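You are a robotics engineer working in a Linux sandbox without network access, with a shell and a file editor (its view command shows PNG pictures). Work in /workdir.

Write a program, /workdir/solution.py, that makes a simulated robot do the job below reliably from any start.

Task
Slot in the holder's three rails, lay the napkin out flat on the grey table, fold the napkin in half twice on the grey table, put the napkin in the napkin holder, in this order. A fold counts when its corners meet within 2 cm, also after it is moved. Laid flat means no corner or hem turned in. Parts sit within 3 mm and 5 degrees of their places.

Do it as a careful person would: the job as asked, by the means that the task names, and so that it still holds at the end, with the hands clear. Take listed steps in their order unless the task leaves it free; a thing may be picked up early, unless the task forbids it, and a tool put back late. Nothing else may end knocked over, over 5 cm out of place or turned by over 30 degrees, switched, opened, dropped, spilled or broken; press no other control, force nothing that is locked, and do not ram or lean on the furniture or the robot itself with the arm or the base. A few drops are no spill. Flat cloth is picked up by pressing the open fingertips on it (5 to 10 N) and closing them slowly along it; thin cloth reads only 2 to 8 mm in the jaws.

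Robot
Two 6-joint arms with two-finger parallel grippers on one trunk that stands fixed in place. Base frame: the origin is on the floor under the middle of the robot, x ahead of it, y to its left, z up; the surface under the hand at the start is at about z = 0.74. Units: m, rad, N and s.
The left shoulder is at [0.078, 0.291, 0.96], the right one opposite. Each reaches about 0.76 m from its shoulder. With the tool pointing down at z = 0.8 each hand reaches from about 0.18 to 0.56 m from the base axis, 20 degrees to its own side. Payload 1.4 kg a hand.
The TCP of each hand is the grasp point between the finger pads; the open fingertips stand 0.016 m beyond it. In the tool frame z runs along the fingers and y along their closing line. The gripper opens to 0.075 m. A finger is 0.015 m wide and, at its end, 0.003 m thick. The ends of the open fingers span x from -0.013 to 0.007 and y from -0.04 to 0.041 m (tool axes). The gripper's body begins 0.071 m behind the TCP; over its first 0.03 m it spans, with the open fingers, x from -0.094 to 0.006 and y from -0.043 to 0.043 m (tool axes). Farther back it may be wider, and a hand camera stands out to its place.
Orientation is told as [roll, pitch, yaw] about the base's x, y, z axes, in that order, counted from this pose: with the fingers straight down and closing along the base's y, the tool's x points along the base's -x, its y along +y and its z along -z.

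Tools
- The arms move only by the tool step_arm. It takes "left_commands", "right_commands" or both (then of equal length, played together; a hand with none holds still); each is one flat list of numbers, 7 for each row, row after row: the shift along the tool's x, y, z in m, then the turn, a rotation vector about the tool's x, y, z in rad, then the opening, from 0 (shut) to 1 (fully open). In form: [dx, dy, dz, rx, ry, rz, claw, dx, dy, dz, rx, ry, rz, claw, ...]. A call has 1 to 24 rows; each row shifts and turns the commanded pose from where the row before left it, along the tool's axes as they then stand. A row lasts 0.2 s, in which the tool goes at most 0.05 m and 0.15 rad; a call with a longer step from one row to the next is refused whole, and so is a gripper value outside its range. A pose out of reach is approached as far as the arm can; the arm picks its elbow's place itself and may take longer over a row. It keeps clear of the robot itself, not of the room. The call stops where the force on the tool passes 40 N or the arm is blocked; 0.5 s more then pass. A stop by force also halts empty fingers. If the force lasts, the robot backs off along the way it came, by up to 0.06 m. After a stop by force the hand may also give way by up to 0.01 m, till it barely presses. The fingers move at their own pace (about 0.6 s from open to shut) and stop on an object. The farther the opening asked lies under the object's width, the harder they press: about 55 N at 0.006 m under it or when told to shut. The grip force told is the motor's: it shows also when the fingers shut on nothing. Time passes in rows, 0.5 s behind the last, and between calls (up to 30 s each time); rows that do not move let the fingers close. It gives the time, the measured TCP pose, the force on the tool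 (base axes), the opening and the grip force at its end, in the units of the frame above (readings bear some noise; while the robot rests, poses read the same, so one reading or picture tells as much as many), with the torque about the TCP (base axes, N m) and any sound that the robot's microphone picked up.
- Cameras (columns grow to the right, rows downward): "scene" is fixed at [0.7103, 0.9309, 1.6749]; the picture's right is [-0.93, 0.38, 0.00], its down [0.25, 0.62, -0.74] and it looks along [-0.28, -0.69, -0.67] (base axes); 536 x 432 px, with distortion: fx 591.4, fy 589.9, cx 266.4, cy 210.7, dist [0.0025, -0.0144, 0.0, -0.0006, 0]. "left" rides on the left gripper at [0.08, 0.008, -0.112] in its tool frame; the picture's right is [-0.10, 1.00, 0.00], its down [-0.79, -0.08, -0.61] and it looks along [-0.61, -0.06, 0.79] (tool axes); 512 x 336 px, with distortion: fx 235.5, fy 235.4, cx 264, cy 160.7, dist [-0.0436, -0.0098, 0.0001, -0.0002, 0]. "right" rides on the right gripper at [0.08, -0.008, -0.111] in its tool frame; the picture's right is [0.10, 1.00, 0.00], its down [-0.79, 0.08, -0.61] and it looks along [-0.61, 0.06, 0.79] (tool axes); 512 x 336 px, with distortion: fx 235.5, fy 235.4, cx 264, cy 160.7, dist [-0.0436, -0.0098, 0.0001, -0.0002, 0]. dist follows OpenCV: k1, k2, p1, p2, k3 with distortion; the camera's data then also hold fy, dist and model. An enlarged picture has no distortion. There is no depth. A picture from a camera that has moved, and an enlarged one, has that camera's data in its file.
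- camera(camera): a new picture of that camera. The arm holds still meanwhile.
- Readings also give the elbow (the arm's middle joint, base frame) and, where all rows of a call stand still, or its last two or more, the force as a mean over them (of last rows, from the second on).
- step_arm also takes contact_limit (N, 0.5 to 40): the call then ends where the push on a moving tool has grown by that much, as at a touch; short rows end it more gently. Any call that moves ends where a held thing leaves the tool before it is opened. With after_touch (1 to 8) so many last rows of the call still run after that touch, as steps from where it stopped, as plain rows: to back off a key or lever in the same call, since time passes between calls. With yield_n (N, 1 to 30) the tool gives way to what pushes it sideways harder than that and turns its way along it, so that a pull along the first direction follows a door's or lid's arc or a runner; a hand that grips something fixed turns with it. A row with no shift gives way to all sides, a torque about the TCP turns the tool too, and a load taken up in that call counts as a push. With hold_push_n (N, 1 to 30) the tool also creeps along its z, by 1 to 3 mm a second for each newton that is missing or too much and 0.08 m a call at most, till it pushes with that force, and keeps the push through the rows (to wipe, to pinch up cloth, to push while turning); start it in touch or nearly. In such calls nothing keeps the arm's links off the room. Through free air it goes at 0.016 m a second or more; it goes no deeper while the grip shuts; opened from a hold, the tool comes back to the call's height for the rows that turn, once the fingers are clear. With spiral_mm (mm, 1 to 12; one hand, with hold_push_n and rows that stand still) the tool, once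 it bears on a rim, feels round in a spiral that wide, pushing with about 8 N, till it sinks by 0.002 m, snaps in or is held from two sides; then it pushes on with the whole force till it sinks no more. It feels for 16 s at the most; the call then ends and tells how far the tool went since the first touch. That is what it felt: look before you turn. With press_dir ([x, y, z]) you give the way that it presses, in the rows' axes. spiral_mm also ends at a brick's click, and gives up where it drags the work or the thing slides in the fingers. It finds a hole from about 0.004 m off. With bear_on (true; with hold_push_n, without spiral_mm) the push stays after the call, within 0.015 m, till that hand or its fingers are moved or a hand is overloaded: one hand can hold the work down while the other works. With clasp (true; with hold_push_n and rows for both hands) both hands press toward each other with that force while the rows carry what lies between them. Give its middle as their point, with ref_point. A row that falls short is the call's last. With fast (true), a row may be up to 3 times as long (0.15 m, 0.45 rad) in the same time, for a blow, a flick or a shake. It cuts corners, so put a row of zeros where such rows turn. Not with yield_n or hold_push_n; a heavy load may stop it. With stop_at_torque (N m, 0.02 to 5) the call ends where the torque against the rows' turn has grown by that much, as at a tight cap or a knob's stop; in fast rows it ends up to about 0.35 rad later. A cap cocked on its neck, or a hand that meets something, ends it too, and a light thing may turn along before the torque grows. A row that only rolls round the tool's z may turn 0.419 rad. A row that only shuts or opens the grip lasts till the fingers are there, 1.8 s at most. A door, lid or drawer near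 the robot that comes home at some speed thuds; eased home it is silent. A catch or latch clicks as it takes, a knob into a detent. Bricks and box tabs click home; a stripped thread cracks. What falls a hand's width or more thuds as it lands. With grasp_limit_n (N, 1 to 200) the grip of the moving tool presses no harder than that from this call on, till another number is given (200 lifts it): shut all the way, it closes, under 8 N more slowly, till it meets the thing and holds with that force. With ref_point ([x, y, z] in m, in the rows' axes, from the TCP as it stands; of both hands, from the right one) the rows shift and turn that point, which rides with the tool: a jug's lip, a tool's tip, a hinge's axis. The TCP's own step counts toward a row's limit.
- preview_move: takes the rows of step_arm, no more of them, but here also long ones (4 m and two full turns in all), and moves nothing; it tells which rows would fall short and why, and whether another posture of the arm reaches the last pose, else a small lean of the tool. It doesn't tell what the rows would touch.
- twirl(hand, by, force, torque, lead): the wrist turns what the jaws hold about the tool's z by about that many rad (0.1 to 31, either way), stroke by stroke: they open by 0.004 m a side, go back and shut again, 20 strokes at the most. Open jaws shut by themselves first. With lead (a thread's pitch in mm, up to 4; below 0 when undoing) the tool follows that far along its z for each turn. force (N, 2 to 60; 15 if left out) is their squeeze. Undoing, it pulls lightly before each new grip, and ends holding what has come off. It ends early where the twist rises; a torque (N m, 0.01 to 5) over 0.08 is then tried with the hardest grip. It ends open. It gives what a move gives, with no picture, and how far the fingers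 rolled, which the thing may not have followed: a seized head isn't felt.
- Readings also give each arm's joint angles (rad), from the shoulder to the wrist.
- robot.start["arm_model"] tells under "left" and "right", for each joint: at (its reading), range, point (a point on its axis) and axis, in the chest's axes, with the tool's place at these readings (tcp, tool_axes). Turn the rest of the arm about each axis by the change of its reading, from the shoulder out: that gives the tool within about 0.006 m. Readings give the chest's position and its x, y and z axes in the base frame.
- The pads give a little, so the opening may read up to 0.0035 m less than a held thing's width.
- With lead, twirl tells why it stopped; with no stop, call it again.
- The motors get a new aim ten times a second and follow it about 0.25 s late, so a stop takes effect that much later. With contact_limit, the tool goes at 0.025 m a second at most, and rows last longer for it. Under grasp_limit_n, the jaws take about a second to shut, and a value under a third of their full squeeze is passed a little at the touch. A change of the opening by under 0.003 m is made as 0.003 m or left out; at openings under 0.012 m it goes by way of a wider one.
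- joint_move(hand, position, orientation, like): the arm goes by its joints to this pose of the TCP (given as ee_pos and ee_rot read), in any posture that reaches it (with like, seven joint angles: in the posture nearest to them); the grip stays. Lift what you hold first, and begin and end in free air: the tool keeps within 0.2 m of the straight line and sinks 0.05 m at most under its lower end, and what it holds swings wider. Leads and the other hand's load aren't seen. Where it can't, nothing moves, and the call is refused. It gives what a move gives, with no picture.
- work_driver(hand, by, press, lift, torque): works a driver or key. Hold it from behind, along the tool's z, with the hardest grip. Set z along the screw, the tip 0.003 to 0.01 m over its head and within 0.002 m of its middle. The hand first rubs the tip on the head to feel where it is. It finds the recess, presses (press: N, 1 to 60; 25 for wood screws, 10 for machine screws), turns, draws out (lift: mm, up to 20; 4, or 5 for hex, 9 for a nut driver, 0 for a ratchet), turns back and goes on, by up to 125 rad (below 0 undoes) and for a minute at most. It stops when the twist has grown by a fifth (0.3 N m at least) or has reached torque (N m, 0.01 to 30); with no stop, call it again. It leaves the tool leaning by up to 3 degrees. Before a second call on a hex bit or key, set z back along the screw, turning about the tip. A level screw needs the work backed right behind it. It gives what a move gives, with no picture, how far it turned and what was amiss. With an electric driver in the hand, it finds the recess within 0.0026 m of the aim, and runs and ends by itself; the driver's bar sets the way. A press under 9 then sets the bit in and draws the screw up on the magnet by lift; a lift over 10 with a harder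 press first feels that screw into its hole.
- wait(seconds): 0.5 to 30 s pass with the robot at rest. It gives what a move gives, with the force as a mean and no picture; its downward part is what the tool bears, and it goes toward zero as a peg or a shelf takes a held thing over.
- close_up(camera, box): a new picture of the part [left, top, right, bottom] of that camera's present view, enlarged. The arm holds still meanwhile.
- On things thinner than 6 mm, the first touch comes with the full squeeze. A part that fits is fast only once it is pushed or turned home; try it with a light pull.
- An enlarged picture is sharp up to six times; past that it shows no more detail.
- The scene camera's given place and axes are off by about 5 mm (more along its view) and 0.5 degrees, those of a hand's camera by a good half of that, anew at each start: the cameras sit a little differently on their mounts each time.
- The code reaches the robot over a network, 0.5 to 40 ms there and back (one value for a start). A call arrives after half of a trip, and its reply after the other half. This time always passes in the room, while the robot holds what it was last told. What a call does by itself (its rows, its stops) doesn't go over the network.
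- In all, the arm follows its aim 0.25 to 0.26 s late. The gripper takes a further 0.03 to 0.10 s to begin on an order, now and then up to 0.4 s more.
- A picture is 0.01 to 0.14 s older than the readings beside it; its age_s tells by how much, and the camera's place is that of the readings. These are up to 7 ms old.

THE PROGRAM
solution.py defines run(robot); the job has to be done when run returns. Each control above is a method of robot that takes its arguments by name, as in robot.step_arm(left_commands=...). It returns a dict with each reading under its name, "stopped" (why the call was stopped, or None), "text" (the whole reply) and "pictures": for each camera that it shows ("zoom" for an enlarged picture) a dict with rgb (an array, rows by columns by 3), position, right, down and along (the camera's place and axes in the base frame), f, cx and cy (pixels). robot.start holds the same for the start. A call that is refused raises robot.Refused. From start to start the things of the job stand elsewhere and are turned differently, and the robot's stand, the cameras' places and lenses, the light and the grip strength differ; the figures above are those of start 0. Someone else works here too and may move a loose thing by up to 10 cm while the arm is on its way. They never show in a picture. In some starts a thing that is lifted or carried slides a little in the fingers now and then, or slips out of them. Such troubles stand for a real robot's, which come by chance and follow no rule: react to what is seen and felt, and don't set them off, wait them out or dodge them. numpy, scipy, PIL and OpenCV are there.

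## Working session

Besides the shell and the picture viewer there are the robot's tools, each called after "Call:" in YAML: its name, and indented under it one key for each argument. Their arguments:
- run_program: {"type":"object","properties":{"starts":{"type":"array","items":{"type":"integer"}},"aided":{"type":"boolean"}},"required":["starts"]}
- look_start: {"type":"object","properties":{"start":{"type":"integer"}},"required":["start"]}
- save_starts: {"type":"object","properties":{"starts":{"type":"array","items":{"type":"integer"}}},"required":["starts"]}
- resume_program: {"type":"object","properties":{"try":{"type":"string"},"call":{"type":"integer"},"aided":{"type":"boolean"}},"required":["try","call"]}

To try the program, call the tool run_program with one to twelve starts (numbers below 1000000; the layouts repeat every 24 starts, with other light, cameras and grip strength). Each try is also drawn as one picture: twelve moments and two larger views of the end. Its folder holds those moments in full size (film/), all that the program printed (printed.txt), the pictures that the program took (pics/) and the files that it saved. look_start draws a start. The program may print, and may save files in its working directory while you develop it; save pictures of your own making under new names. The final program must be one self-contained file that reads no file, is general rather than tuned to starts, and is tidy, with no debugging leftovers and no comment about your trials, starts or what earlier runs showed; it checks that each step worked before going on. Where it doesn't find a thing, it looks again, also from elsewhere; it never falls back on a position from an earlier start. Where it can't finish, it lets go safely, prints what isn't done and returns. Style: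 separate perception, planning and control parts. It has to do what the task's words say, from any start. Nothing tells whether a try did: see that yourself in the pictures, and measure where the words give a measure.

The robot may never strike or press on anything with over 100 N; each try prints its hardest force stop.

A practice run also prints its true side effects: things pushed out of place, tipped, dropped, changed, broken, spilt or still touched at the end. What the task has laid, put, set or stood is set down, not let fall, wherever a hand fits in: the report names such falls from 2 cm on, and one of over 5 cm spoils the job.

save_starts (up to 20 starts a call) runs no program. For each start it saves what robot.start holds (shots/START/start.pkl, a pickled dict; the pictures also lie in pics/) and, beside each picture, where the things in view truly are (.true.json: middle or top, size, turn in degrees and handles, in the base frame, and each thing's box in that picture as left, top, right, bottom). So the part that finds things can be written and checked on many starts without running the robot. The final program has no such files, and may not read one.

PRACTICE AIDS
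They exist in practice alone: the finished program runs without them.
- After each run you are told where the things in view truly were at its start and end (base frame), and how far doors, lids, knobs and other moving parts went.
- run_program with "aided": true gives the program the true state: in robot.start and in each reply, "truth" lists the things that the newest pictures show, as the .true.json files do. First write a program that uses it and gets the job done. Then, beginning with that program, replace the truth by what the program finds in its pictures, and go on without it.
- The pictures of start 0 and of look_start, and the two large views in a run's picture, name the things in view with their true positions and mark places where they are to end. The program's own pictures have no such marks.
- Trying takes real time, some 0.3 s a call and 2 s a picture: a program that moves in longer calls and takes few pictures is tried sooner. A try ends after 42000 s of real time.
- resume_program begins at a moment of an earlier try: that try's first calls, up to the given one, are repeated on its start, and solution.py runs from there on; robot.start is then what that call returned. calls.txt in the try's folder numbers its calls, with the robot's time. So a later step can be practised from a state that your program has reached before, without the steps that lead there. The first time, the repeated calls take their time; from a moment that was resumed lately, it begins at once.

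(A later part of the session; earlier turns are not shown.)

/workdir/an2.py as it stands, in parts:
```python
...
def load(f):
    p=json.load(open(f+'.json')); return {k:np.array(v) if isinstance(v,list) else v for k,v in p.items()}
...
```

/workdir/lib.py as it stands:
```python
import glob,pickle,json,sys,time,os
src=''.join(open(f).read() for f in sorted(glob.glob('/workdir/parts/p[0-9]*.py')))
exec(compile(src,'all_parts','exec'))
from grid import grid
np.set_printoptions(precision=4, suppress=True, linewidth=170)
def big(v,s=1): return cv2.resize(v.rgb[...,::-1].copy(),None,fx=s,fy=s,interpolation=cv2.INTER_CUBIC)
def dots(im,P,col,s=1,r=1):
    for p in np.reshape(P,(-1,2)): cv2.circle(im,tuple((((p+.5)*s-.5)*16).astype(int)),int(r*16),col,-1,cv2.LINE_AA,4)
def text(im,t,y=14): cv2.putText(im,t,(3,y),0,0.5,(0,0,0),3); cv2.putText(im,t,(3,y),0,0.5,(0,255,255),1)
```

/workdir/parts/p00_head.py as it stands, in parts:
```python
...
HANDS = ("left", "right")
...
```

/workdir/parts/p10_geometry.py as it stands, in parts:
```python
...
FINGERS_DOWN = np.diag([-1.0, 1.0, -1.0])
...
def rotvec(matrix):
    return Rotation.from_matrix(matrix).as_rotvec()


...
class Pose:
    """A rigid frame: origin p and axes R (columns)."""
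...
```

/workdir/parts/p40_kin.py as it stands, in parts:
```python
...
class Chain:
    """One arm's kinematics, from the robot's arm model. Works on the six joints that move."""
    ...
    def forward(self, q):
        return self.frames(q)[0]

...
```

View /workdir/start0/pics/000_scene.png

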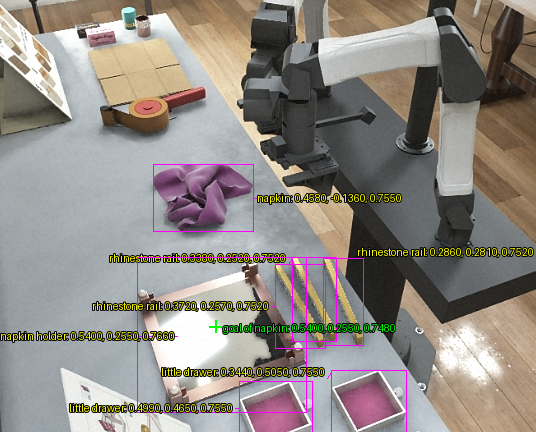

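```bash
cd /workdir && cat parts/dev.py && cat exp.py && cat an4.py && cat an5.py && cat grid.py crop.py && ls shots/0 shots/0/pics && cat shots/0/pics/*scene*.true.json | head -80
```

```text
import time, pickle, os, sys, json
import numpy as np, cv2
from scipy.spatial.transform import Rotation
np.set_printoptions(precision=4, suppress=True, linewidth=170)
DOWN = np.diag([-1.0, 1.0, -1.0])
HANDS=('left','right')
def rot(v): return Rotation.from_rotvec(np.asarray(v,float)).as_matrix()
def rotvec(R): return Rotation.from_matrix(R).as_rotvec()
def from_rpy(r): return Rotation.from_euler('xyz', r).as_matrix() @ DOWN
def to_rpy(R): return Rotation.from_matrix(R @ DOWN).as_euler('xyz')
def unit(v): v=np.asarray(v,float); return v/np.linalg.norm(v)
def tool(yaw=0.0, lean=(0,0)):
    """fingers down, turned by yaw, then leaning toward horizontal direction lean by |lean|"""
    return rot([lean[1],-lean[0],0])@rot([0,0,yaw])@DOWN
def proj(p, X):
    d=np.array(X,float)-p['position']; z=d@p['along']
    x=(d@p['right'])/z; y=(d@p['down'])/z
    if 'dist' in p:
        k1,k2,p1,p2,_=p['dist']; r2=x*x+y*y; k=1+k1*r2+k2*r2*r2
        x,y=x*k+2*p1*x*y+p2*(r2+2*x*x), y*k+p1*(r2+2*y*y)+2*p2*x*y
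    return np.stack([p['cx']+p['f']*x, p['cy']+p.get('fy',p['f'])*y],-1)

class Kin:
    def __init__(s, model, chest):
        s.at=np.array(model['at']); s.range=np.array(model['range']); s.pt=np.array(model['point'])+chest
        s.ax=np.array(model['axis']); s.tcp=np.array(model['tcp'])+chest; s.R0=np.array(model['tool_axes']).T
        s.R0=Rotation.from_matrix(s.R0).as_matrix()
        s.j=[0,1,3,4,5,6]
    def fk(s,q,jac=False):
        R=np.eye(3); t=np.zeros(3); A=[];P=[]
        for i in s.j:
            A.append(R@s.ax[i]); P.append(R@s.pt[i]+t)
            Q=rot(unit(s.ax[i])*(q[i]-s.at[i])); t=R@(s.pt[i]-Q@s.pt[i])+t; R=R@Q
        p=R@s.tcp+t
        if jac:
            A=np.array(A); return p,R@s.R0,np.vstack([np.cross(A,p-np.array(P)).T,A.T])
        return p,R@s.R0
    def ik(s,p,R,q0):
        q=np.array(q0,float)
        for _ in range(40):
            a,B,J=s.fk(q,True); e=np.r_[p-a,rotvec(R@B.T)]
            if np.abs(e).max()<1e-6: break
            dq=np.linalg.solve(J.T@J+1e-5*np.eye(6),J.T@e)
            q[s.j]+=dq*min(1,0.4/np.abs(dq).max())
        return q,np.abs(e).max()

class Rig:
    def __init__(s,robot):
        s.robot=robot; s.r=robot.start; s.log=[]
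        s.cmd={h:s.pose(h) for h in HANDS}; s.grip={h:(1.0 if s.r[h+'_gripper_width']>0.07 else 0.0) for h in HANDS}
        s.truth=robot.start.get('truth'); s.pics=[]; s.t0=time.time()
        m=robot.start.get('arm_model')
        s.kin={h:Kin(m[h],np.array(s.r['chest position'])) for h in HANDS} if m else None
    def pose(s,h): return np.array(s.r[h+'_ee_pos']), from_rpy(s.r[h+'_ee_rot'])
    def thing(s,name): return [t for t in s.truth if t['name']==name]
    def path(s,ways,speed=0.03,turn=0.12,**kw):
        """ways: list of dicts hand -> (p,R,grip) with None = keep; optional 'n' rows"""
        hands=[h for h in HANDS if any(h in w for w in ways)]
        rows={h:[] for h in hands}; poses={h:[] for h in hands}
        cur={h:s.cmd[h] for h in hands}
        for w in ways:
            goal={}
            for h in hands:
                p,R,g=(tuple(w.get(h,()))+(None,)*3)[:3]
                if g is not None: s.grip[h]=g
                goal[h]=(cur[h][0] if p is None else np.array(p,float), cur[h][1] if R is None else R)
            n=max([w.get('n',1)]+[int(np.ceil(max(np.linalg.norm(goal[h][0]-cur[h][0])/w.get('speed',speed),np.linalg.norm(rotvec(cur[h][1].T@goal[h][1]))/turn)-1e-9)) for h in hands])
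            for h in hands:
                p,R=cur[h]; d=(goal[h][0]-p)/n; v=rotvec(R.T@goal[h][1])/n
                for i in range(n):
                    rows[h].append([*(R.T@d),*v,s.grip[h]]); p=p+d; R=R@rot(v); poses[h].append((p,R))
                cur[h]=goal[h]
        N=len(rows[hands[0]])
        for a in range(0,N,24):
            s.r=s.robot.step_arm(**{h+'_commands':[float(x) for r in rows[h][a:a+24] for x in r] for h in hands},**kw)
            for h in hands: s.cmd[h]=poses[h][min(a+24,N)-1]
            s.log.append(dict(cmd={h:s.cmd[h] for h in HANDS},r={k:v for k,v in s.r.items() if k!='pictures'},kw=kw))
            if s.r['stopped']:
                print('STOP',s.r['stopped'])
                for h in hands: s.cmd[h]=s.pose(h)
                return False
        return True
    def go(s,h,p=None,R=None,g=None,n=1,**kw): return s.path([{h:(p,R,g),'n':n}],**kw)
    def show(s,tag,h):
        p,R=s.pose(h); r=s.r
        print(f"{tag} t={r['time_s']} real={time.time()-s.t0:.0f} {h} p={p} lag={(s.cmd[h][0]-p)*1000} rlag={np.degrees(rotvec(s.cmd[h][1]@R.T))} F={r[h+'_wrist_force']} w={r[h+'_gripper_width']} gf={r[h+'_gripper_force']}")
    def pic(s,cam,box=None,tag=''):
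        q=s.robot.camera(camera=cam) if box is None else s.robot.close_up(camera=cam,box=[int(b) for b in box])
        p=q['pictures']['zoom' if box is not None else cam]
        if 'truth' in q: s.truth=q['truth']
        s.pics.append(dict(p,cam=cam,tag=tag,truth=q.get('truth'),r={k:v for k,v in s.r.items() if k not in('pictures','text')},cmd=dict(s.cmd)))
        return p
    def save(s): pickle.dump(dict(pics=s.pics,log=s.log,start={k:v for k,v in s.robot.start.items()}),open('data.pkl','wb'))
import sys,time,os,pickle
np.set_printoptions(precision=4, suppress=True, linewidth=170)
def run(robot):
    sys.stdout=open('log.txt','w',buffering=1)
    r=robot.start; chest=Pose(r['chest position'],np.array(r['chest axes']).T)
    C={h:Chain(r['arm_model'][h],chest) for h in HANDS}
    Q=lambda h: np.array(r[h+'_joint angles'])[Chain.MOVING]
    aim={}
    for h,s in zip(HANDS,(1,-1)):
        aim[h]=Pose([0.42,s*0.25,0.88],tool_axes(0)); t=r['time_s']
        r=robot.joint_move(hand=h,position=list(aim[h].p),orientation=[0,0,0]); print('jm',r['time_s']-t,r[h+'_ee_pos'],r[h+'_ee_rot'])
        t=r['time_s']; r=robot.joint_move(hand=h,position=list(aim[h].p),orientation=[0,0,0]); print('jm',r['time_s']-t,r[h+'_ee_pos'],r[h+'_ee_rot'])
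    qc={h:C[h].solve(aim[h])[0] for h in HANDS}
    for step,n in [(0.1,5),(0.01,1),(0.004,1),(-0.1,5),(-0.01,1),(-0.004,1),(0.1,2),(0.01,1),(-0.1,2),(-0.01,1),(0.3,5),(-0.3,5)]:
        rows={h:[] for h in HANDS}
        for h in HANDS:
            for i in range(n):
                qc[h]=qc[h]+step/n*np.array([1,-.7,.7,-1,1,1]); P=C[h].forward(qc[h]); d=aim[h].inverse()@P; aim[h]=P
                rows[h]+=[*d.p,*rotvec(d.R),1.0]
        r=robot.step_arm(left_commands=rows['left'],right_commands=rows['right'])
        s=f'{step} {n}'
        for h in HANDS:
            J=C[h].jacobian(Q(h))[1]
            s+=f' | {((qc[h]-Q(h))*1000).round(0)}'
            if h=='left': s+=f" F{(J[:3].T@r[h+'_wrist_force']).round(2)} T{(J[3:].T@r[h+'_torque']).round(2)[3:]}"
        print(s)
from lib import *
View.fingers=property(lambda s: s.robot)
ims=[];out=[]
for f in sorted(glob.glob('runs/006*/data.pkl')):
    d=pickle.load(open(f,'rb')); st=d['start']
    H=Pose([t for t in st['truth'] if t['name']=='napkin holder' and 'top' in t][0]['top']).shifted([0,0,-.008])
    grey=View(st['pictures']['left']).grey
    v=View(st['pictures']['scene']); g,sc=spot_holder(v); F,n=fit_holder(v,g,np.r_[[.01,.01,.004],[.01,.01,.05]],(4,3,2)); print(f,'scene',round(sc,2),n,(F.p-H.p)*1000,np.degrees(rotvec(F.R)))
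    for p in d['pics']:
        if p['cam']!='left' or 'dist' not in p: continue
        v=View(p,grey); g,sc=spot_holder(v,H); F,n=fit_holder(v,g,np.r_[[.02]*3,[.08]*3])
        cam=H@F.inverse()@v.pose; r=p['r']; T=Pose(r['left_ee_pos'],Rotation.from_euler('xyz',r['left_ee_rot']).as_matrix()@FINGERS_DOWN); Tt=H@F.inverse()@T
        print(f'{sc:.2f} {n:3d}',np.round(r['left_joint angles'],2)[[0,1,3,4,5,6]],'tcp',((Tt.p-T.p)*1000).round(1),'rot',np.degrees(rotvec(Tt.R@T.R.T)).round(2),'rms %.2f'%np.sqrt(np.mean(np.minimum(DEBUG['holder'][1]**2,1))))
        im=big(v); P,e,_=DEBUG['holder']; dots(im,P[abs(e)<.8],(0,255,0)); dots(im,P[abs(e)>=.8],(0,0,255)); ims.append(im)
        out.append((f,r,T.p,T.R,Tt.p,Tt.R,n,p['cmd']['left']))
grid(ims[15:24],'view/a.png',3); pickle.dump(out,open('err.pkl','wb'))
import sys; sys.path.insert(0,'parts')
from dev import *
from scipy.optimize import least_squares
out=pickle.load(open('err.pkl','rb')); files=sorted({o[0] for o in out})
D=[]
for f in files:
    st=pickle.load(open(f,'rb'))['start']; K=Kin(st['arm_model']['left'],np.array(st['chest position'])); prev=None
    for o in out:
        if o[0]!=f: continue
        _,r,p,R,pt,Rt,n,cmd=o; q=np.array(r['left_joint angles']); _,_,J=K.fk(q,True)
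        e=np.r_[pt-p,rotvec(Rt@R.T)]; dq=np.linalg.solve(J,e); mv=np.zeros(6) if prev is None else (q-prev)[K.j]; prev=q
        tau=J.T@np.r_[r['left_wrist_force'],r['left_torque']]
        if f in files[:2]: print((dq*1000).round(0),' mv',mv.round(2),'T',r['left_torque'])
        if n>150 and mv.any(): D.append((files.index(f),J,R,e,mv,q[K.j]))
    print()
def res(v,show=False):
    out=[]
    for k,J,R,e,mv,q in D:
        g=-J[2]  # lever of the tool's weight
        dq=v[k*12:k*12+6]+v[48:54]*np.sign(mv)+v[54:60]*g
        m=v[k*12+6:k*12+12]
        pr=J@dq+np.r_[R@(m[:3]+np.cross(m[3:],[-.08,0,.112])),R@m[3:]]
        out.append((pr-e)/np.r_[[.001]*3,[.005]*3])
    out=np.array(out)
    if show: print('rms mm',out[:,:3].std(0),'deg',np.degrees(out[:,3:].std(0)*.005))
    pri=np.concatenate([v[k*12:k*12+12]/np.r_[[.02]*6,[.002]*3,[.004]*3] for k in range(4)])
    return np.r_[out.ravel(),pri,v[48:54]/.05,v[54:]/.1]
s=least_squares(res,np.zeros(60)); res(s.x,True); print((s.x[:48].reshape(4,12)*1000).round(1),'backlash',s.x[48:54]*1000,'grav',s.x[54:]*1000,sep='\n')
import sys, cv2, numpy as np
def grid(files, out, cols=3, scale=1.0, label=True):
    ims=[cv2.imread(f) if isinstance(f,str) else f for f in files]
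    if scale!=1: ims=[cv2.resize(i,None,fx=scale,fy=scale,interpolation=cv2.INTER_AREA if scale<1 else cv2.INTER_CUBIC) for i in ims]
    h=max(i.shape[0] for i in ims); w=max(i.shape[1] for i in ims)
    rows=(len(ims)+cols-1)//cols
    g=np.zeros((rows*h,min(cols,len(ims))*w,3),np.uint8)
    for k,i in enumerate(ims):
        i=i.copy()
        if label and isinstance(files[k],str): cv2.putText(i,files[k].split('/')[-1][:-4],(3,14),0,0.5,(0,255,255),1)
        g[k//cols*h:k//cols*h+i.shape[0],k%cols*w:k%cols*w+i.shape[1]]=i
    cv2.imwrite(out,g)
if __name__=='__main__':
    grid(sys.argv[4:],sys.argv[1],int(sys.argv[2]),float(sys.argv[3]))
import sys,cv2,numpy as np
def crop(f,x0,y0,x1,y1,s,step=10):
    im=cv2.imread(f) if isinstance(f,str) else f
    c=cv2.resize(im[y0:y1,x0:x1],None,fx=s,fy=s,interpolation=cv2.INTER_CUBIC)
    c=np.clip(255*(c/255.)**0.7,0,255).astype(np.uint8)
    for x in range(-(-x0//step)*step,x1,step):
        u=int((x-x0+.5)*s); cv2.line(c,(u,0),(u,6),(0,255,0),1)
        if x%(2*step)==0: cv2.putText(c,str(x),(u-10,18),0,0.35,(0,255,0),1)
        for y in range(-(-y0//step)*step,y1,step): c[int((y-y0+.5)*s),u]=(0,255,0)
    for y in range(-(-y0//step)*step,y1,step):
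        v=int((y-y0+.5)*s); cv2.line(c,(0,v),(6,v),(0,255,0),1)
        if y%(2*step)==0: cv2.putText(c,str(y),(8,v+4),0,0.35,(0,255,0),1)
    return c
shots/0:
pics
start.pkl

shots/0/pics:
000_left.json
000_left.png
000_left.true.json
000_right.json
000_right.png
000_right.true.json
000_scene.json
000_scene.png
000_scene.true.json
{"time_s": 0.0, "things": [{"name": "rhinestone rail", "centre": [0.286, 0.281, 0.752], "size": [0.208, 0.012, 0.024], "yaw": -99.0, "tilt": 0, "foot_top_z": [0.74, 0.764], "box": [323, 258, 363, 345]}, {"name": "rhinestone rail", "centre": [0.338, 0.252, 0.752], "size": [0.208, 0.012, 0.024], "yaw": 87.0, "tilt": 0, "foot_top_z": [0.74, 0.764], "box": [292, 257, 336, 341]}, {"name": "rhinestone rail", "centre": [0.372, 0.257, 0.752], "size": [0.208, 0.012, 0.024], "yaw": -89.0, "tilt": 0, "foot_top_z": [0.74, 0.764], "box": [275, 264, 325, 348]}, {"name": "napkin", "centre": [0.458, -0.136, 0.755], "corners": [[0.316, -0.134, 0.741], [0.438, -0.277, 0.743], [0.54, -0.25, 0.748], [0.502, -0.035, 0.764]], "top_z": 0.79, "own_corners": [[0.472, -0.083, 0.741], [0.554, -0.101, 0.756], [0.523, -0.224, 0.741], [0.333, -0.131, 0.741]], "lies_open": 0.37, "box": [153, 164, 253, 231]}, {"name": "grey table", "top": [0.595, -0.02, 0.74], "size": [2.41, 0.69], "yaw": -90.0}, {"name": "napkin holder", "top": [0.54, 0.255, 0.748], "size": [0.208, 0.208], "yaw": -90.0}, {"name": "napkin holder", "centre": [0.54, 0.255, 0.766], "size": [0.254, 0.254, 0.052], "yaw": -90.0, "tilt": 0, "foot_top_z": [0.74, 0.792], "box": [137, 257, 306, 412]}, {"name": "little drawer", "centre": [0.344, 0.505, 0.755], "size": [0.088, 0.115, 0.031], "yaw": -90.0, "tilt": 0, "foot_top_z": [0.74, 0.771], "box": [331, 370, 406, 434]}, {"name": "little drawer", "centre": [0.499, 0.465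, 0.755], "size": [0.088, 0.115, 0.031], "yaw": -90.0, "tilt": 0, "foot_top_z": [0.74, 0.771], "box": [239, 381, 312, 434]}]}
```

```bash
cd /workdir && ls runs/006_start3 runs/006_start3/pics | head -60; ls runs/007_start12 runs/007_start12/pics; ls view; python3 -c "
import pickle
s=pickle.load(open('shots/0/start.pkl','rb'))
for k,v in s.items():
    if k not in('pictures',): print(k, str(v)[:900])
"
```

```text
runs/006_start3:
calls.txt
data.pkl
film
film.png
pics
printed.txt
solution.py

runs/006_start3/pics:
000_left.json
000_left.png
000_right.json
000_right.png
000_scene.json
000_scene.png
002_right.json
002_right.png
003_zoom.json
003_zoom.png
004_zoom.json
004_zoom.png
007_left.json
007_left.png
010_left.json
010_left.png
012_left.json
012_left.png
013_zoom.json
013_zoom.png
015_left.json
015_left.png
016_zoom.json
016_zoom.png
019_left.json
019_left.png
021_left.json
021_left.png
023_left.json
023_left.png
026_left.json
026_left.png
028_left.json
028_left.png
030_left.json
030_left.png
032_left.json
032_left.png
035_left.json
035_left.png
037_left.json
037_left.png
039_left.json
039_left.png
042_left.json
042_left.png
runs/007_start12:
calls.txt
data.pkl
film
film.png
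log.txt
pics
printed.txt
solution.py

runs/007_start12/pics:
000_left.json
000_left.png
000_right.json
000_right.png
000_scene.json
000_scene.png
003_right.json
003_right.png
006_right.json
006_right.png
009_right.json
009_right.png
011_right.json
011_right.png
016_scene.json
016_scene.png
017_left.json
017_left.png
018_right.json
018_right.png
a.png
b.png
scenes0.png
scenes1.png
scenes2.png
scenes3.png
stopped None
text time_s: 0.0
left_ee_pos: [0.2923, 0.1578, 0.9791]
left_ee_rot: [-0.008, 0.004, -0.009]
left_wrist_force: [-0.6, 0.0, -0.2]
left_torque: [0.02, 0.01, 0.02]
left_gripper_width: 0.075
left_gripper_force: 0.0
left_joint angles: [0.473, 0.147, 0.0, 1.672, 1.323, 1.562, 0.464]
left_elbow: [0.112, 0.273, 1.2211]
right_ee_pos: [0.2676, -0.0439, 0.9545]
right_ee_rot: [-0.002, -0.003, 0.018]
right_wrist_force: [-0.3, 0.0, -0.5]
right_torque: [-0.01, -0.02, 0.0]
right_gripper_width: 0.075
right_gripper_force: 0.0
right_joint angles: [0.798, 0.339, 0.0, 1.529, 1.274, 1.574, 0.78]
right_elbow: [0.1349, -0.2231, 1.209]
chest position: [0.0, 0.0001, 0.9601]
chest axes: [[1.0, 0.0, 0.0], [0.0, 1.0, 0.0], [0.0, 0.0, 1.0]]
time_s 0.0
left_ee_pos [0.2923, 0.1578, 0.9791]
left_ee_rot [-0.008, 0.004, -0.009]
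left_wrist_force [-0.6, 0.0, -0.2]
left_torque [0.02, 0.01, 0.02]
left_gripper_width 0.075
left_gripper_force 0.0
left_joint angles [0.473, 0.147, 0.0, 1.672, 1.323, 1.562, 0.464]
left_elbow [0.112, 0.273, 1.2211]
right_ee_pos [0.2676, -0.0439, 0.9545]
right_ee_rot [-0.002, -0.003, 0.018]
right_wrist_force [-0.3, 0.0, -0.5]
right_torque [-0.01, -0.02, 0.0]
right_gripper_width 0.075
right_gripper_force 0.0
right_joint angles [0.798, 0.339, 0.0, 1.529, 1.274, 1.574, 0.78]
right_elbow [0.1349, -0.2231, 1.209]
chest position [0.0, 0.0001, 0.9601]
chest axes [[1.0, 0.0, 0.0], [0.0, 1.0, 0.0], [0.0, 0.0, 1.0]]
arm_model {'left': {'at': [0.47211, 0.14678, 0.0, 1.6722, 1.32244, 1.56207, 0.46373], 'range': [[-2.58309, 3.01942], [-1.53589, 2.05949], [0.0, 0.0], [0.03491, 3.05433], [-1.53589, 1.53589], [0.03491, 3.10669], [-2.05949, 2.05949]], 'point': [[0.06, 0.3, -0.0409], [0.0778, 0.2909, 0.0], [0.0778, 0.2909, 0.0], [0.1122, 0.2733, 0.2612], [0.3368, 0.1586, 0.2591], [0.372, 0.1407, 0.1851], [0.3367, 0.1584, 0.1498]], 'axis': [[0.0, 0.0, -1.0], [0.4548, 0.8906, 0.0], [0.0, 0.0, 0.0], [0.4548, 0.8906, 0.0], [0.4548, 0.8906, 0.0], [0.8906, -0.4548, 0.0002], [0.0038, 0.0079, 1.0]], 'slides': [False, False, False, False, False, False, False], 'tcp': [0.2922, 0.1577, 0.019], 'tool_axes': [[-1.0, 0.0084, 0.0038], [0.0084, 0.9999, -0.0079], [-0.0038, -0.0079, -1.0]]}, 'right': {'at': [0.79779, 0.33772, 0.0, 1.52943, 1.27322, 1.57481, 0.78069], 'range': [[-2.58309, 3.01942], [-1.53589, 2.05949], [0.0, 0.0], [0.0
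```

```bash
cd /workdir && cat runs/008_start4/log.txt | head -40 && cat runs/007_start12/log.txt | head -40; sed -n '/^def run/,$p' runs/007_start12/solution.py
```

```text
jm 1.0 [0.4088, 0.2536, 0.8767] [0.003, 0.042, 0.043]
jm 0.7 [0.4134, 0.2513, 0.8771] [0.0, 0.023, 0.012]
jm 1.0999999999999999 [0.4123, -0.2537, 0.8803] [-0.009, 0.019, -0.052]
jm 0.8000000000000003 [0.4146, -0.252, 0.8809] [-0.007, 0.011, -0.014]
0.1 5 | [  6. -28.  15. -15.  18.  12.] F[-0.12 -0.55 -2.12 -1.67  0.06  0.05] T[ 0.05 -0.01 -0.05] | [  4. -29.  24. -22.  18.  14.]
0.01 1 | [  5. -28.  13. -11.  11.  11.] F[ 0.17 -0.87 -2.21 -1.55 -0.05  0.08] T[ 0.08 -0.06 -0.03] | [  0. -32.  21. -16.   5.   8.]
0.004 1 | [  9. -31.  16. -15.  15.  15.] F[-0.41 -0.45 -1.62 -1.25  0.2   0.  ] T[ 0.04 -0.09 -0.05] | [  4. -30.  20. -15.   8.  10.]
-0.1 5 | [ -2.  16. -13.  14. -15. -10.] F[ 0.01  1.26  2.42  1.48  0.   -0.04] T[-0.04  0.02  0.06] | [ -9.  19. -17.  17. -10. -17.]
-0.01 1 | [ -5.  16. -12.  12. -15.  -9.] F[ 0.38  0.75  2.15  1.57 -0.16  0.  ] T[-0.08  0.04  0.01] | [-10.  19. -17.  15. -13. -13.]
-0.004 1 | [ -5.  12.  -4.   5. -12. -10.] F[ 0.54  0.99  2.16  1.43 -0.23  0.03] T[-0.08  0.04  0.01] | [ -7.  22. -20.  16. -12. -11.]
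0.1 2 | [  1. -23.  10. -20.  22.  17.] F[ 0.1  -0.5  -1.7  -1.3  -0.04  0.06] T[ 0.08 -0.02 -0.04] | [  0. -29.  21. -27.  20.  19.]
0.01 1 | [  7. -26.  10. -14.  14.  15.] F[-0.12 -0.87 -2.32 -1.65  0.08  0.05] T[ 0.06 -0.03 -0.05] | [  3. -34.  28. -23.  11.  13.]
-0.1 2 | [  3.  26. -29.  21. -12. -12.] F[-0.07  0.83  1.99  1.36  0.04 -0.05] T[-0.04  0.06  0.03] | [ -2.  18.  -7.   7. -16. -19.]
-0.01 1 | [ -2.  23. -20.  14.  -9. -10.] F[ 0.06  0.75  2.25  1.68 -0.01 -0.04] T[-0.06  0.01  0.03] | [ -9.  18.  -9.   5. -12. -17.]
0.3 5 | [  2. -28.  19. -24.  28.  18.] F[ 0.41 -0.58 -2.12 -1.58 -0.13  0.15] T[ 0.11 -0.04 -0.09] | [  3. -17.  16. -31.  28.  25.]
-0.3 5 | [ -0.  18. -22.  24. -24. -20.] F[-0.17  1.24  2.41  1.49  0.09 -0.06] T[-0.05  0.06  0.04] | [  2.  20. -16.  17. -24. -22.]
hover t=3.8 real=4 right p=[ 0.3812 -0.1745  0.7783] lag=[-0.4395 -1.2831 -7.3   ] rlag=[ 0.3979 -0.0507  0.0321] F=[-1.1, 1.8, 1.9] w=0.045 gf=0.1
press t=5.5 real=8 right p=[ 0.3867 -0.1729  0.7597] lag=[-5.9395 -2.8831 11.3   ] rlag=[0.1231 0.9662 0.0321] F=[0.3, 0.9, 1.6] w=0.045 gf=0.0
time_s: 5.5
left_ee_pos: [0.2508, 0.3744, 0.9767]
left_ee_rot: [-0.311, -0.354, -0.806]
left_wrist_force: [-3.6, -2.5, -2.1]
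left_mean force: [-2.61, -2.69, -2.6]
left_torque: [0.1, 0.02, 0.03]
left_gripper_width: 0.075
left_gripper_force: 0.0
left_joint angles: [-0.501, -0.024, 0.0, 1.88, 1.517, 1.162, -1.412]
left_elbow: [0.0719, 0.3061, 1.224]
right_ee_pos: [0.3867, -0.1729, 0.7597]
right_ee_rot: [0.0, -0.017, -0.127]
right_wrist_force: [0.3, 0.9, 1.6]
right_mean force: [-0.49, 0.86, 2.35]
right_torque: [-0.07, 0.0, -0.09]
right_gripper_width: 0.045
right_gripper_force: 0.0
right_joint angles: [0.321, 0.705, 0.0, 1.794, 0.627, 1.578, 0.447]
right_elbow: [0.2409, -0.2397, 1.1611]
right joints allow a turn about the tool's z of: [1.571, -2.618]
chest position: [-0.0001, 0.0001, 0.96]
chest axes: [[1.0, 0.0, 0.0], [0.0, 1.0, 0.0], [0.0, 0.0, 1.0]]
shut t=18.8 real=63 right p=[ 0.3875 -0.1713  0.7567] lag=[-6.7395 -4.4831 14.3   ] rlag=[-0.9061  1.0406  0.1384] F=[-2.6, -0.3, 9.6] w=0.0022 gf=7.0
[{'name': 'napkin', 'centre': [0.469, -0.186, 0.756], 'corners': [[0.34, -0.142, 0.741], [0.389, -0.29, 0.742], [0.532, -0.272, 0.741], [0.545, -0.109, 0.755]], 'top_z': 0.792, 'own_corners': [[0.496, -0.141, 0.741], [0.572, -0.163, 0.755], [0.532, -0.272, 0.741], [0.34, -0.142, 0.741]], 'lies_open': 0.3}]
up t=20.3 real=71 right p=[ 0.3771 -0.1749  0.777 ] lag=[10.4  3.6 29.7] rlag=[ 0.9406 -2.5485 -0.0063] F=[-0.3, -0.8, -3.6] w=0.0022 gf=6.9
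[{'name': 'napkin', 'centre': [0.465, -0.187, 0.757], 'corners': [[0.324, -0.159, 0.749], [0.389, -0.292, 0.741], [0.532, -0.272, 0.741], [0.529, -0.101, 0.779]], 'top_z': 0.789, 'own_corners': [[0.496, -0.141, 0.741], [0.572, -0.163, 0.755], [0.532, -0.272, 0.741], [0.324, -0.159, 0.749]], 'lies_open': 0.31}]
up t=22.4 real=81 right p=[ 0.4195 -0.12    0.9489] lag=[ 0.5 -0.  31.1] rlag=[ 0.3862 -2.1387  1.3772] F=[0.6, -0.4, -2.8] w=0.0022 gf=6.9
up t=25.2 real=94 right p=[ 0.4237 -0.0757  1.201 ] lag=[-3.7 -4.3 39. ] rlag=[ 1.9794 -4.2615 -0.5072] F=[1.0, -0.7, -2.6] w=0.0022 gf=7.5
up t=26.7 real=99 right p=[ 0.4242 -0.0763  1.2014] lag=[-4.2 -3.7 38.6] rlag=[ 1.9926 -4.0673 -0.2969] F=[0.6, -1.1, -2.3] w=0.0022 gf=6.6
[{'name': 'napkin', 'centre': [0.438, -0.068, 1.044], 'corners': [[0.342, -0.108, 0.939], [0.421, -0.122, 0.882], [0.517, -0.056, 0.928], [0.462, 0.031, 0.997]], 'top_z': 1.229, 'own_corners': [[0.418, -0.032, 0.996], [0.47, -0.11, 0.842], [0.461, -0.084, 0.922], [0.41, -0.06, 1.151]], 'lies_open': 0.14}]
def run(robot):
    sys.stdout=open('log.txt','w',buffering=1)
    g=Rig(robot); k=int(os.getcwd().split('start')[-1])
    n=g.thing('napkin')[0]; C=np.array(n['own_corners']); c=C[3]; N=np.array(n['centre'])
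    d=unit((N-c)[:2]); op,ins=[(0.6,0.03),(0.8,0.04),(0.45,0.025),(1.0,0.05)][k%4]
    yaw=np.arctan2(d[1],d[0]); h='right' if c[1]<0.0 else 'left'
    head=np.arctan2(c[1]-(0.3 if h=='left' else -0.3),c[0]-0.06)
    if abs(yaw-head)>1.9: yaw+=np.pi*np.sign(head-yaw)
    o='left' if h=='right' else 'right'; s=1 if o=='left' else -1
    P=np.r_[c[:2]+ins*d,0.74+0.016+0.015]
    g.path([{o:([0.25,s*0.38,0.98],tool(-s*0.9,(0,-s*0.5))),h:(P+[0,0,0.1],tool(yaw),op)}],speed=0.04,turn=0.15)
    g.go(h,P,speed=0.02); g.show('hover',h); g.pic(h)
    g.path([{h:(None,None,op),'n':6}],hold_push_n=7); g.show('press',h); print(g.r['text']); g.pic(h)
    g.path([{h:(None,None,op*(1-i/8))} for i in range(1,9)]+[{h:(None,None,0),'n':2}],hold_push_n=7); g.show('shut',h); g.pic(h); print(g.thing('napkin'))
    g.cmd[h]=g.pose(h)
    g.go(h,g.cmd[h][0]+[0,0,0.05],speed=0.01); g.show('up',h); g.pic(h); print(g.thing('napkin'))
    g.go(h,[0.42,-0.12,0.98],tool(head,np.array([np.cos(head),np.sin(head)])*0.4),speed=0.025); g.show('up',h)
    g.go(h,[0.42,-0.08,1.24],tool(head,np.array([np.cos(head),np.sin(head)])*1.2),speed=0.025); g.show('up',h)
    g.r=robot.wait(seconds=1);g.show('up',h)
    g.pic('scene'); g.pic(o); g.pic(h);print(g.thing('napkin'))
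    g.save()
```

View /workdir/runs/007_start12/film.png

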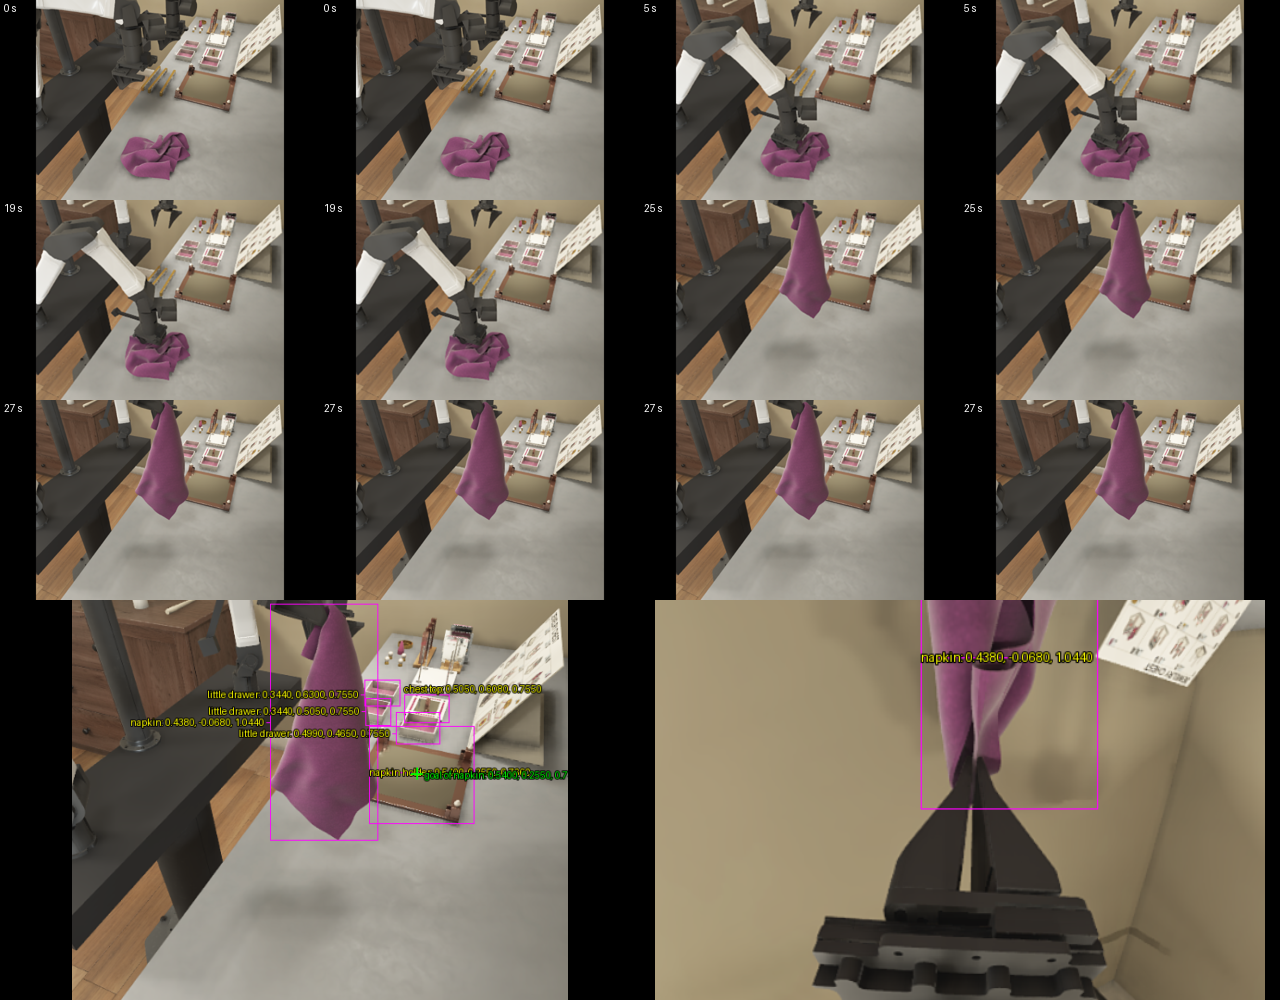

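```bash
cd /workdir && cat > an6.py <<'E'
from lib import *
for f in sorted(glob.glob('runs/00[67]*/data.pkl'))[:8]:
    d=pickle.load(open(f,'rb')); st=d['start']; chest=Pose(st['chest position'],np.array(st['chest axes']).T)
    for h in HANDS:
        C=Chain(st['arm_model'][h],chest); E=[]
        for l in d['log']:
            r=l['r']; T=Pose(r[h+'_ee_pos'],Rotation.from_euler('xyz',r[h+'_ee_rot']).as_matrix()@FINGERS_DOWN)
            F=C.forward(np.array(r[h+'_joint angles'])[C.MOVING]); E.append(np.r_[F.p-T.p,rotvec(F.R@T.R.T)])
        print(f,h,(np.abs(E).max(0)*1000).round(1))
E
python3 an6.py; python3 - <<'E'
import pickle,numpy as np
for k in range(24):
    import json
    t=json.load(open(f'/workdir/shots/{k}/pics/000_scene.true.json'))['things']
    n=[x for x in t if x['name']=='napkin']; H=[x for x in t if x['name']=='napkin holder' and 'top' in x]
    if n: print(k,H[0]['top'][:2] if H else None,n[0]['own_corners'],n[0]['lies_open'])
E
```

```text
runs/006_start13/data.pkl left [0.4 0.5 0.7 2.8 2.6 2. ]
runs/006_start13/data.pkl right [0.2 0.5 0.4 1.6 0.6 1.1]
runs/006_start18/data.pkl left [0.5 0.7 0.7 1.5 2.2 2.6]
runs/006_start18/data.pkl right [0.2 0.5 0.4 1.3 2.4 2.5]
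runs/006_start3/data.pkl left [0.8 0.4 0.6 1.6 3.2 1.8]
runs/006_start3/data.pkl right [0.5 0.2 0.5 1.2 2.5 1.7]
runs/006_start7/data.pkl left [0.8 0.6 0.6 2.5 1.8 2.2]
runs/006_start7/data.pkl right [0.2 0.6 0.6 0.6 1.7 0. ]
runs/007_start12/data.pkl left [0.5 0.2 0.1 0.5 1.  0.9]
runs/007_start12/data.pkl right [0.7 0.5 0.4 1.3 1.4 2.6]
runs/007_start13/data.pkl left [0.1 0.2 0.6 1.2 1.1 0.8]
runs/007_start13/data.pkl right [0.4 0.7 0.3 1.3 2.  2. ]
runs/007_start18/data.pkl left [0.5 0.2 0.3 1.3 1.7 0.6]
runs/007_start18/data.pkl right [0.5 0.6 0.4 1.4 1.8 1.5]
runs/007_start19/data.pkl left [0.2 0.4 0.2 0.3 0.8 1.9]
runs/007_start19/data.pkl right [0.6 0.6 0.8 1.8 2.6 0.9]
0 [0.54, 0.255] [[0.472, -0.083, 0.741], [0.554, -0.101, 0.756], [0.523, -0.224, 0.741], [0.333, -0.131, 0.741]] 0.37
1 [0.54, 0.305] [[0.466, -0.03, 0.741], [0.476, -0.049, 0.758], [0.451, -0.189, 0.741], [0.314, -0.009, 0.741]] 0.33
2 [0.54, 0.205] [[0.494, -0.1, 0.741], [0.538, -0.131, 0.757], [0.489, -0.286, 0.741], [0.357, -0.078, 0.741]] 0.32
3 [0.49, 0.305] [[0.468, -0.017, 0.741], [0.518, -0.084, 0.741], [0.451, -0.183, 0.741], [0.314, 0.034, 0.741]] 0.36
4 [0.54, 0.205] [[0.457, -0.169, 0.741], [0.469, -0.221, 0.79], [0.443, -0.327, 0.741], [0.331, -0.13, 0.741]] 0.3
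5 [0.54, 0.205] [[0.538, -0.168, 0.741], [0.608, -0.231, 0.743], [0.516, -0.357, 0.741], [0.448, -0.176, 0.741]] 0.3
6 [0.49, 0.105] [[0.47, -0.215, 0.741], [0.519, -0.275, 0.741], [0.443, -0.365, 0.741], [0.34, -0.149, 0.742]] 0.32
7 [0.44, 0.205] [[0.411, -0.12, 0.741], [0.461, -0.184, 0.754], [0.333, -0.252, 0.746], [0.279, -0.039, 0.741]] 0.34
8 [0.49, 0.155] [[0.462, -0.139, 0.741], [0.539, -0.176, 0.741], [0.497, -0.276, 0.741], [0.325, -0.155, 0.741]] 0.33
9 [0.54, 0.205] [[0.448, -0.18, 0.741], [0.524, -0.227, 0.741], [0.456, -0.309, 0.741], [0.299, -0.184, 0.742]] 0.35
10 [0.44, 0.155] [[0.458, -0.188, 0.741], [0.526, -0.21, 0.751], [0.45, -0.307, 0.751], [0.31, -0.251, 0.741]] 0.33
11 [0.54, 0.255] [[0.479, -0.082, 0.741], [0.528, -0.141, 0.742], [0.477, -0.198, 0.742], [0.338, -0.049, 0.741]] 0.27
12 [0.54, 0.255] [[0.496, -0.141, 0.741], [0.572, -0.163, 0.755], [0.533, -0.271, 0.741], [0.351, -0.172, 0.741]] 0.31
13 [0.49, 0.155] [[0.535, -0.216, 0.741], [0.566, -0.258, 0.759], [0.491, -0.382, 0.741], [0.373, -0.174, 0.741]] 0.33
14 [0.49, 0.305] [[0.527, -0.009, 0.741], [0.588, -0.066, 0.741], [0.495, -0.142, 0.743], [0.367, -0.024, 0.741]] 0.32
15 [0.54, 0.155] [[0.488, -0.161, 0.741], [0.555, -0.208, 0.741], [0.455, -0.322, 0.741], [0.35, -0.16, 0.741]] 0.3
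16 [0.49, 0.205] [[0.449, -0.101, 0.741], [0.521, -0.107, 0.751], [0.525, -0.273, 0.741], [0.31, -0.131, 0.741]] 0.36
17 [0.49, 0.255] [[0.387, -0.126, 0.741], [0.464, -0.155, 0.742], [0.461, -0.286, 0.741], [0.244, -0.162, 0.741]] 0.35
18 [0.54, 0.205] [[0.508, -0.11, 0.741], [0.546, -0.179, 0.751], [0.445, -0.303, 0.741], [0.383, -0.04, 0.741]] 0.37
19 [0.49, 0.205] [[0.485, -0.12, 0.741], [0.543, -0.17, 0.75], [0.474, -0.262, 0.741], [0.365, -0.045, 0.741]] 0.33
20 [0.54, 0.205] [[0.523, -0.132, 0.741], [0.594, -0.176, 0.741], [0.49, -0.309, 0.741], [0.362, -0.108, 0.741]] 0.35
21 [0.54, 0.155] [[0.448, -0.163, 0.741], [0.479, -0.184, 0.766], [0.408, -0.353, 0.741], [0.323, -0.108, 0.741]] 0.34
22 [0.49, 0.205] [[0.507, -0.142, 0.741], [0.479, -0.206, 0.78], [0.496, -0.281, 0.741], [0.364, -0.087, 0.742]] 0.31
23 [0.49, 0.155] [[0.471, -0.167, 0.746], [0.529, -0.221, 0.77], [0.49, -0.312, 0.741], [0.33, -0.221, 0.741]] 0.31
```

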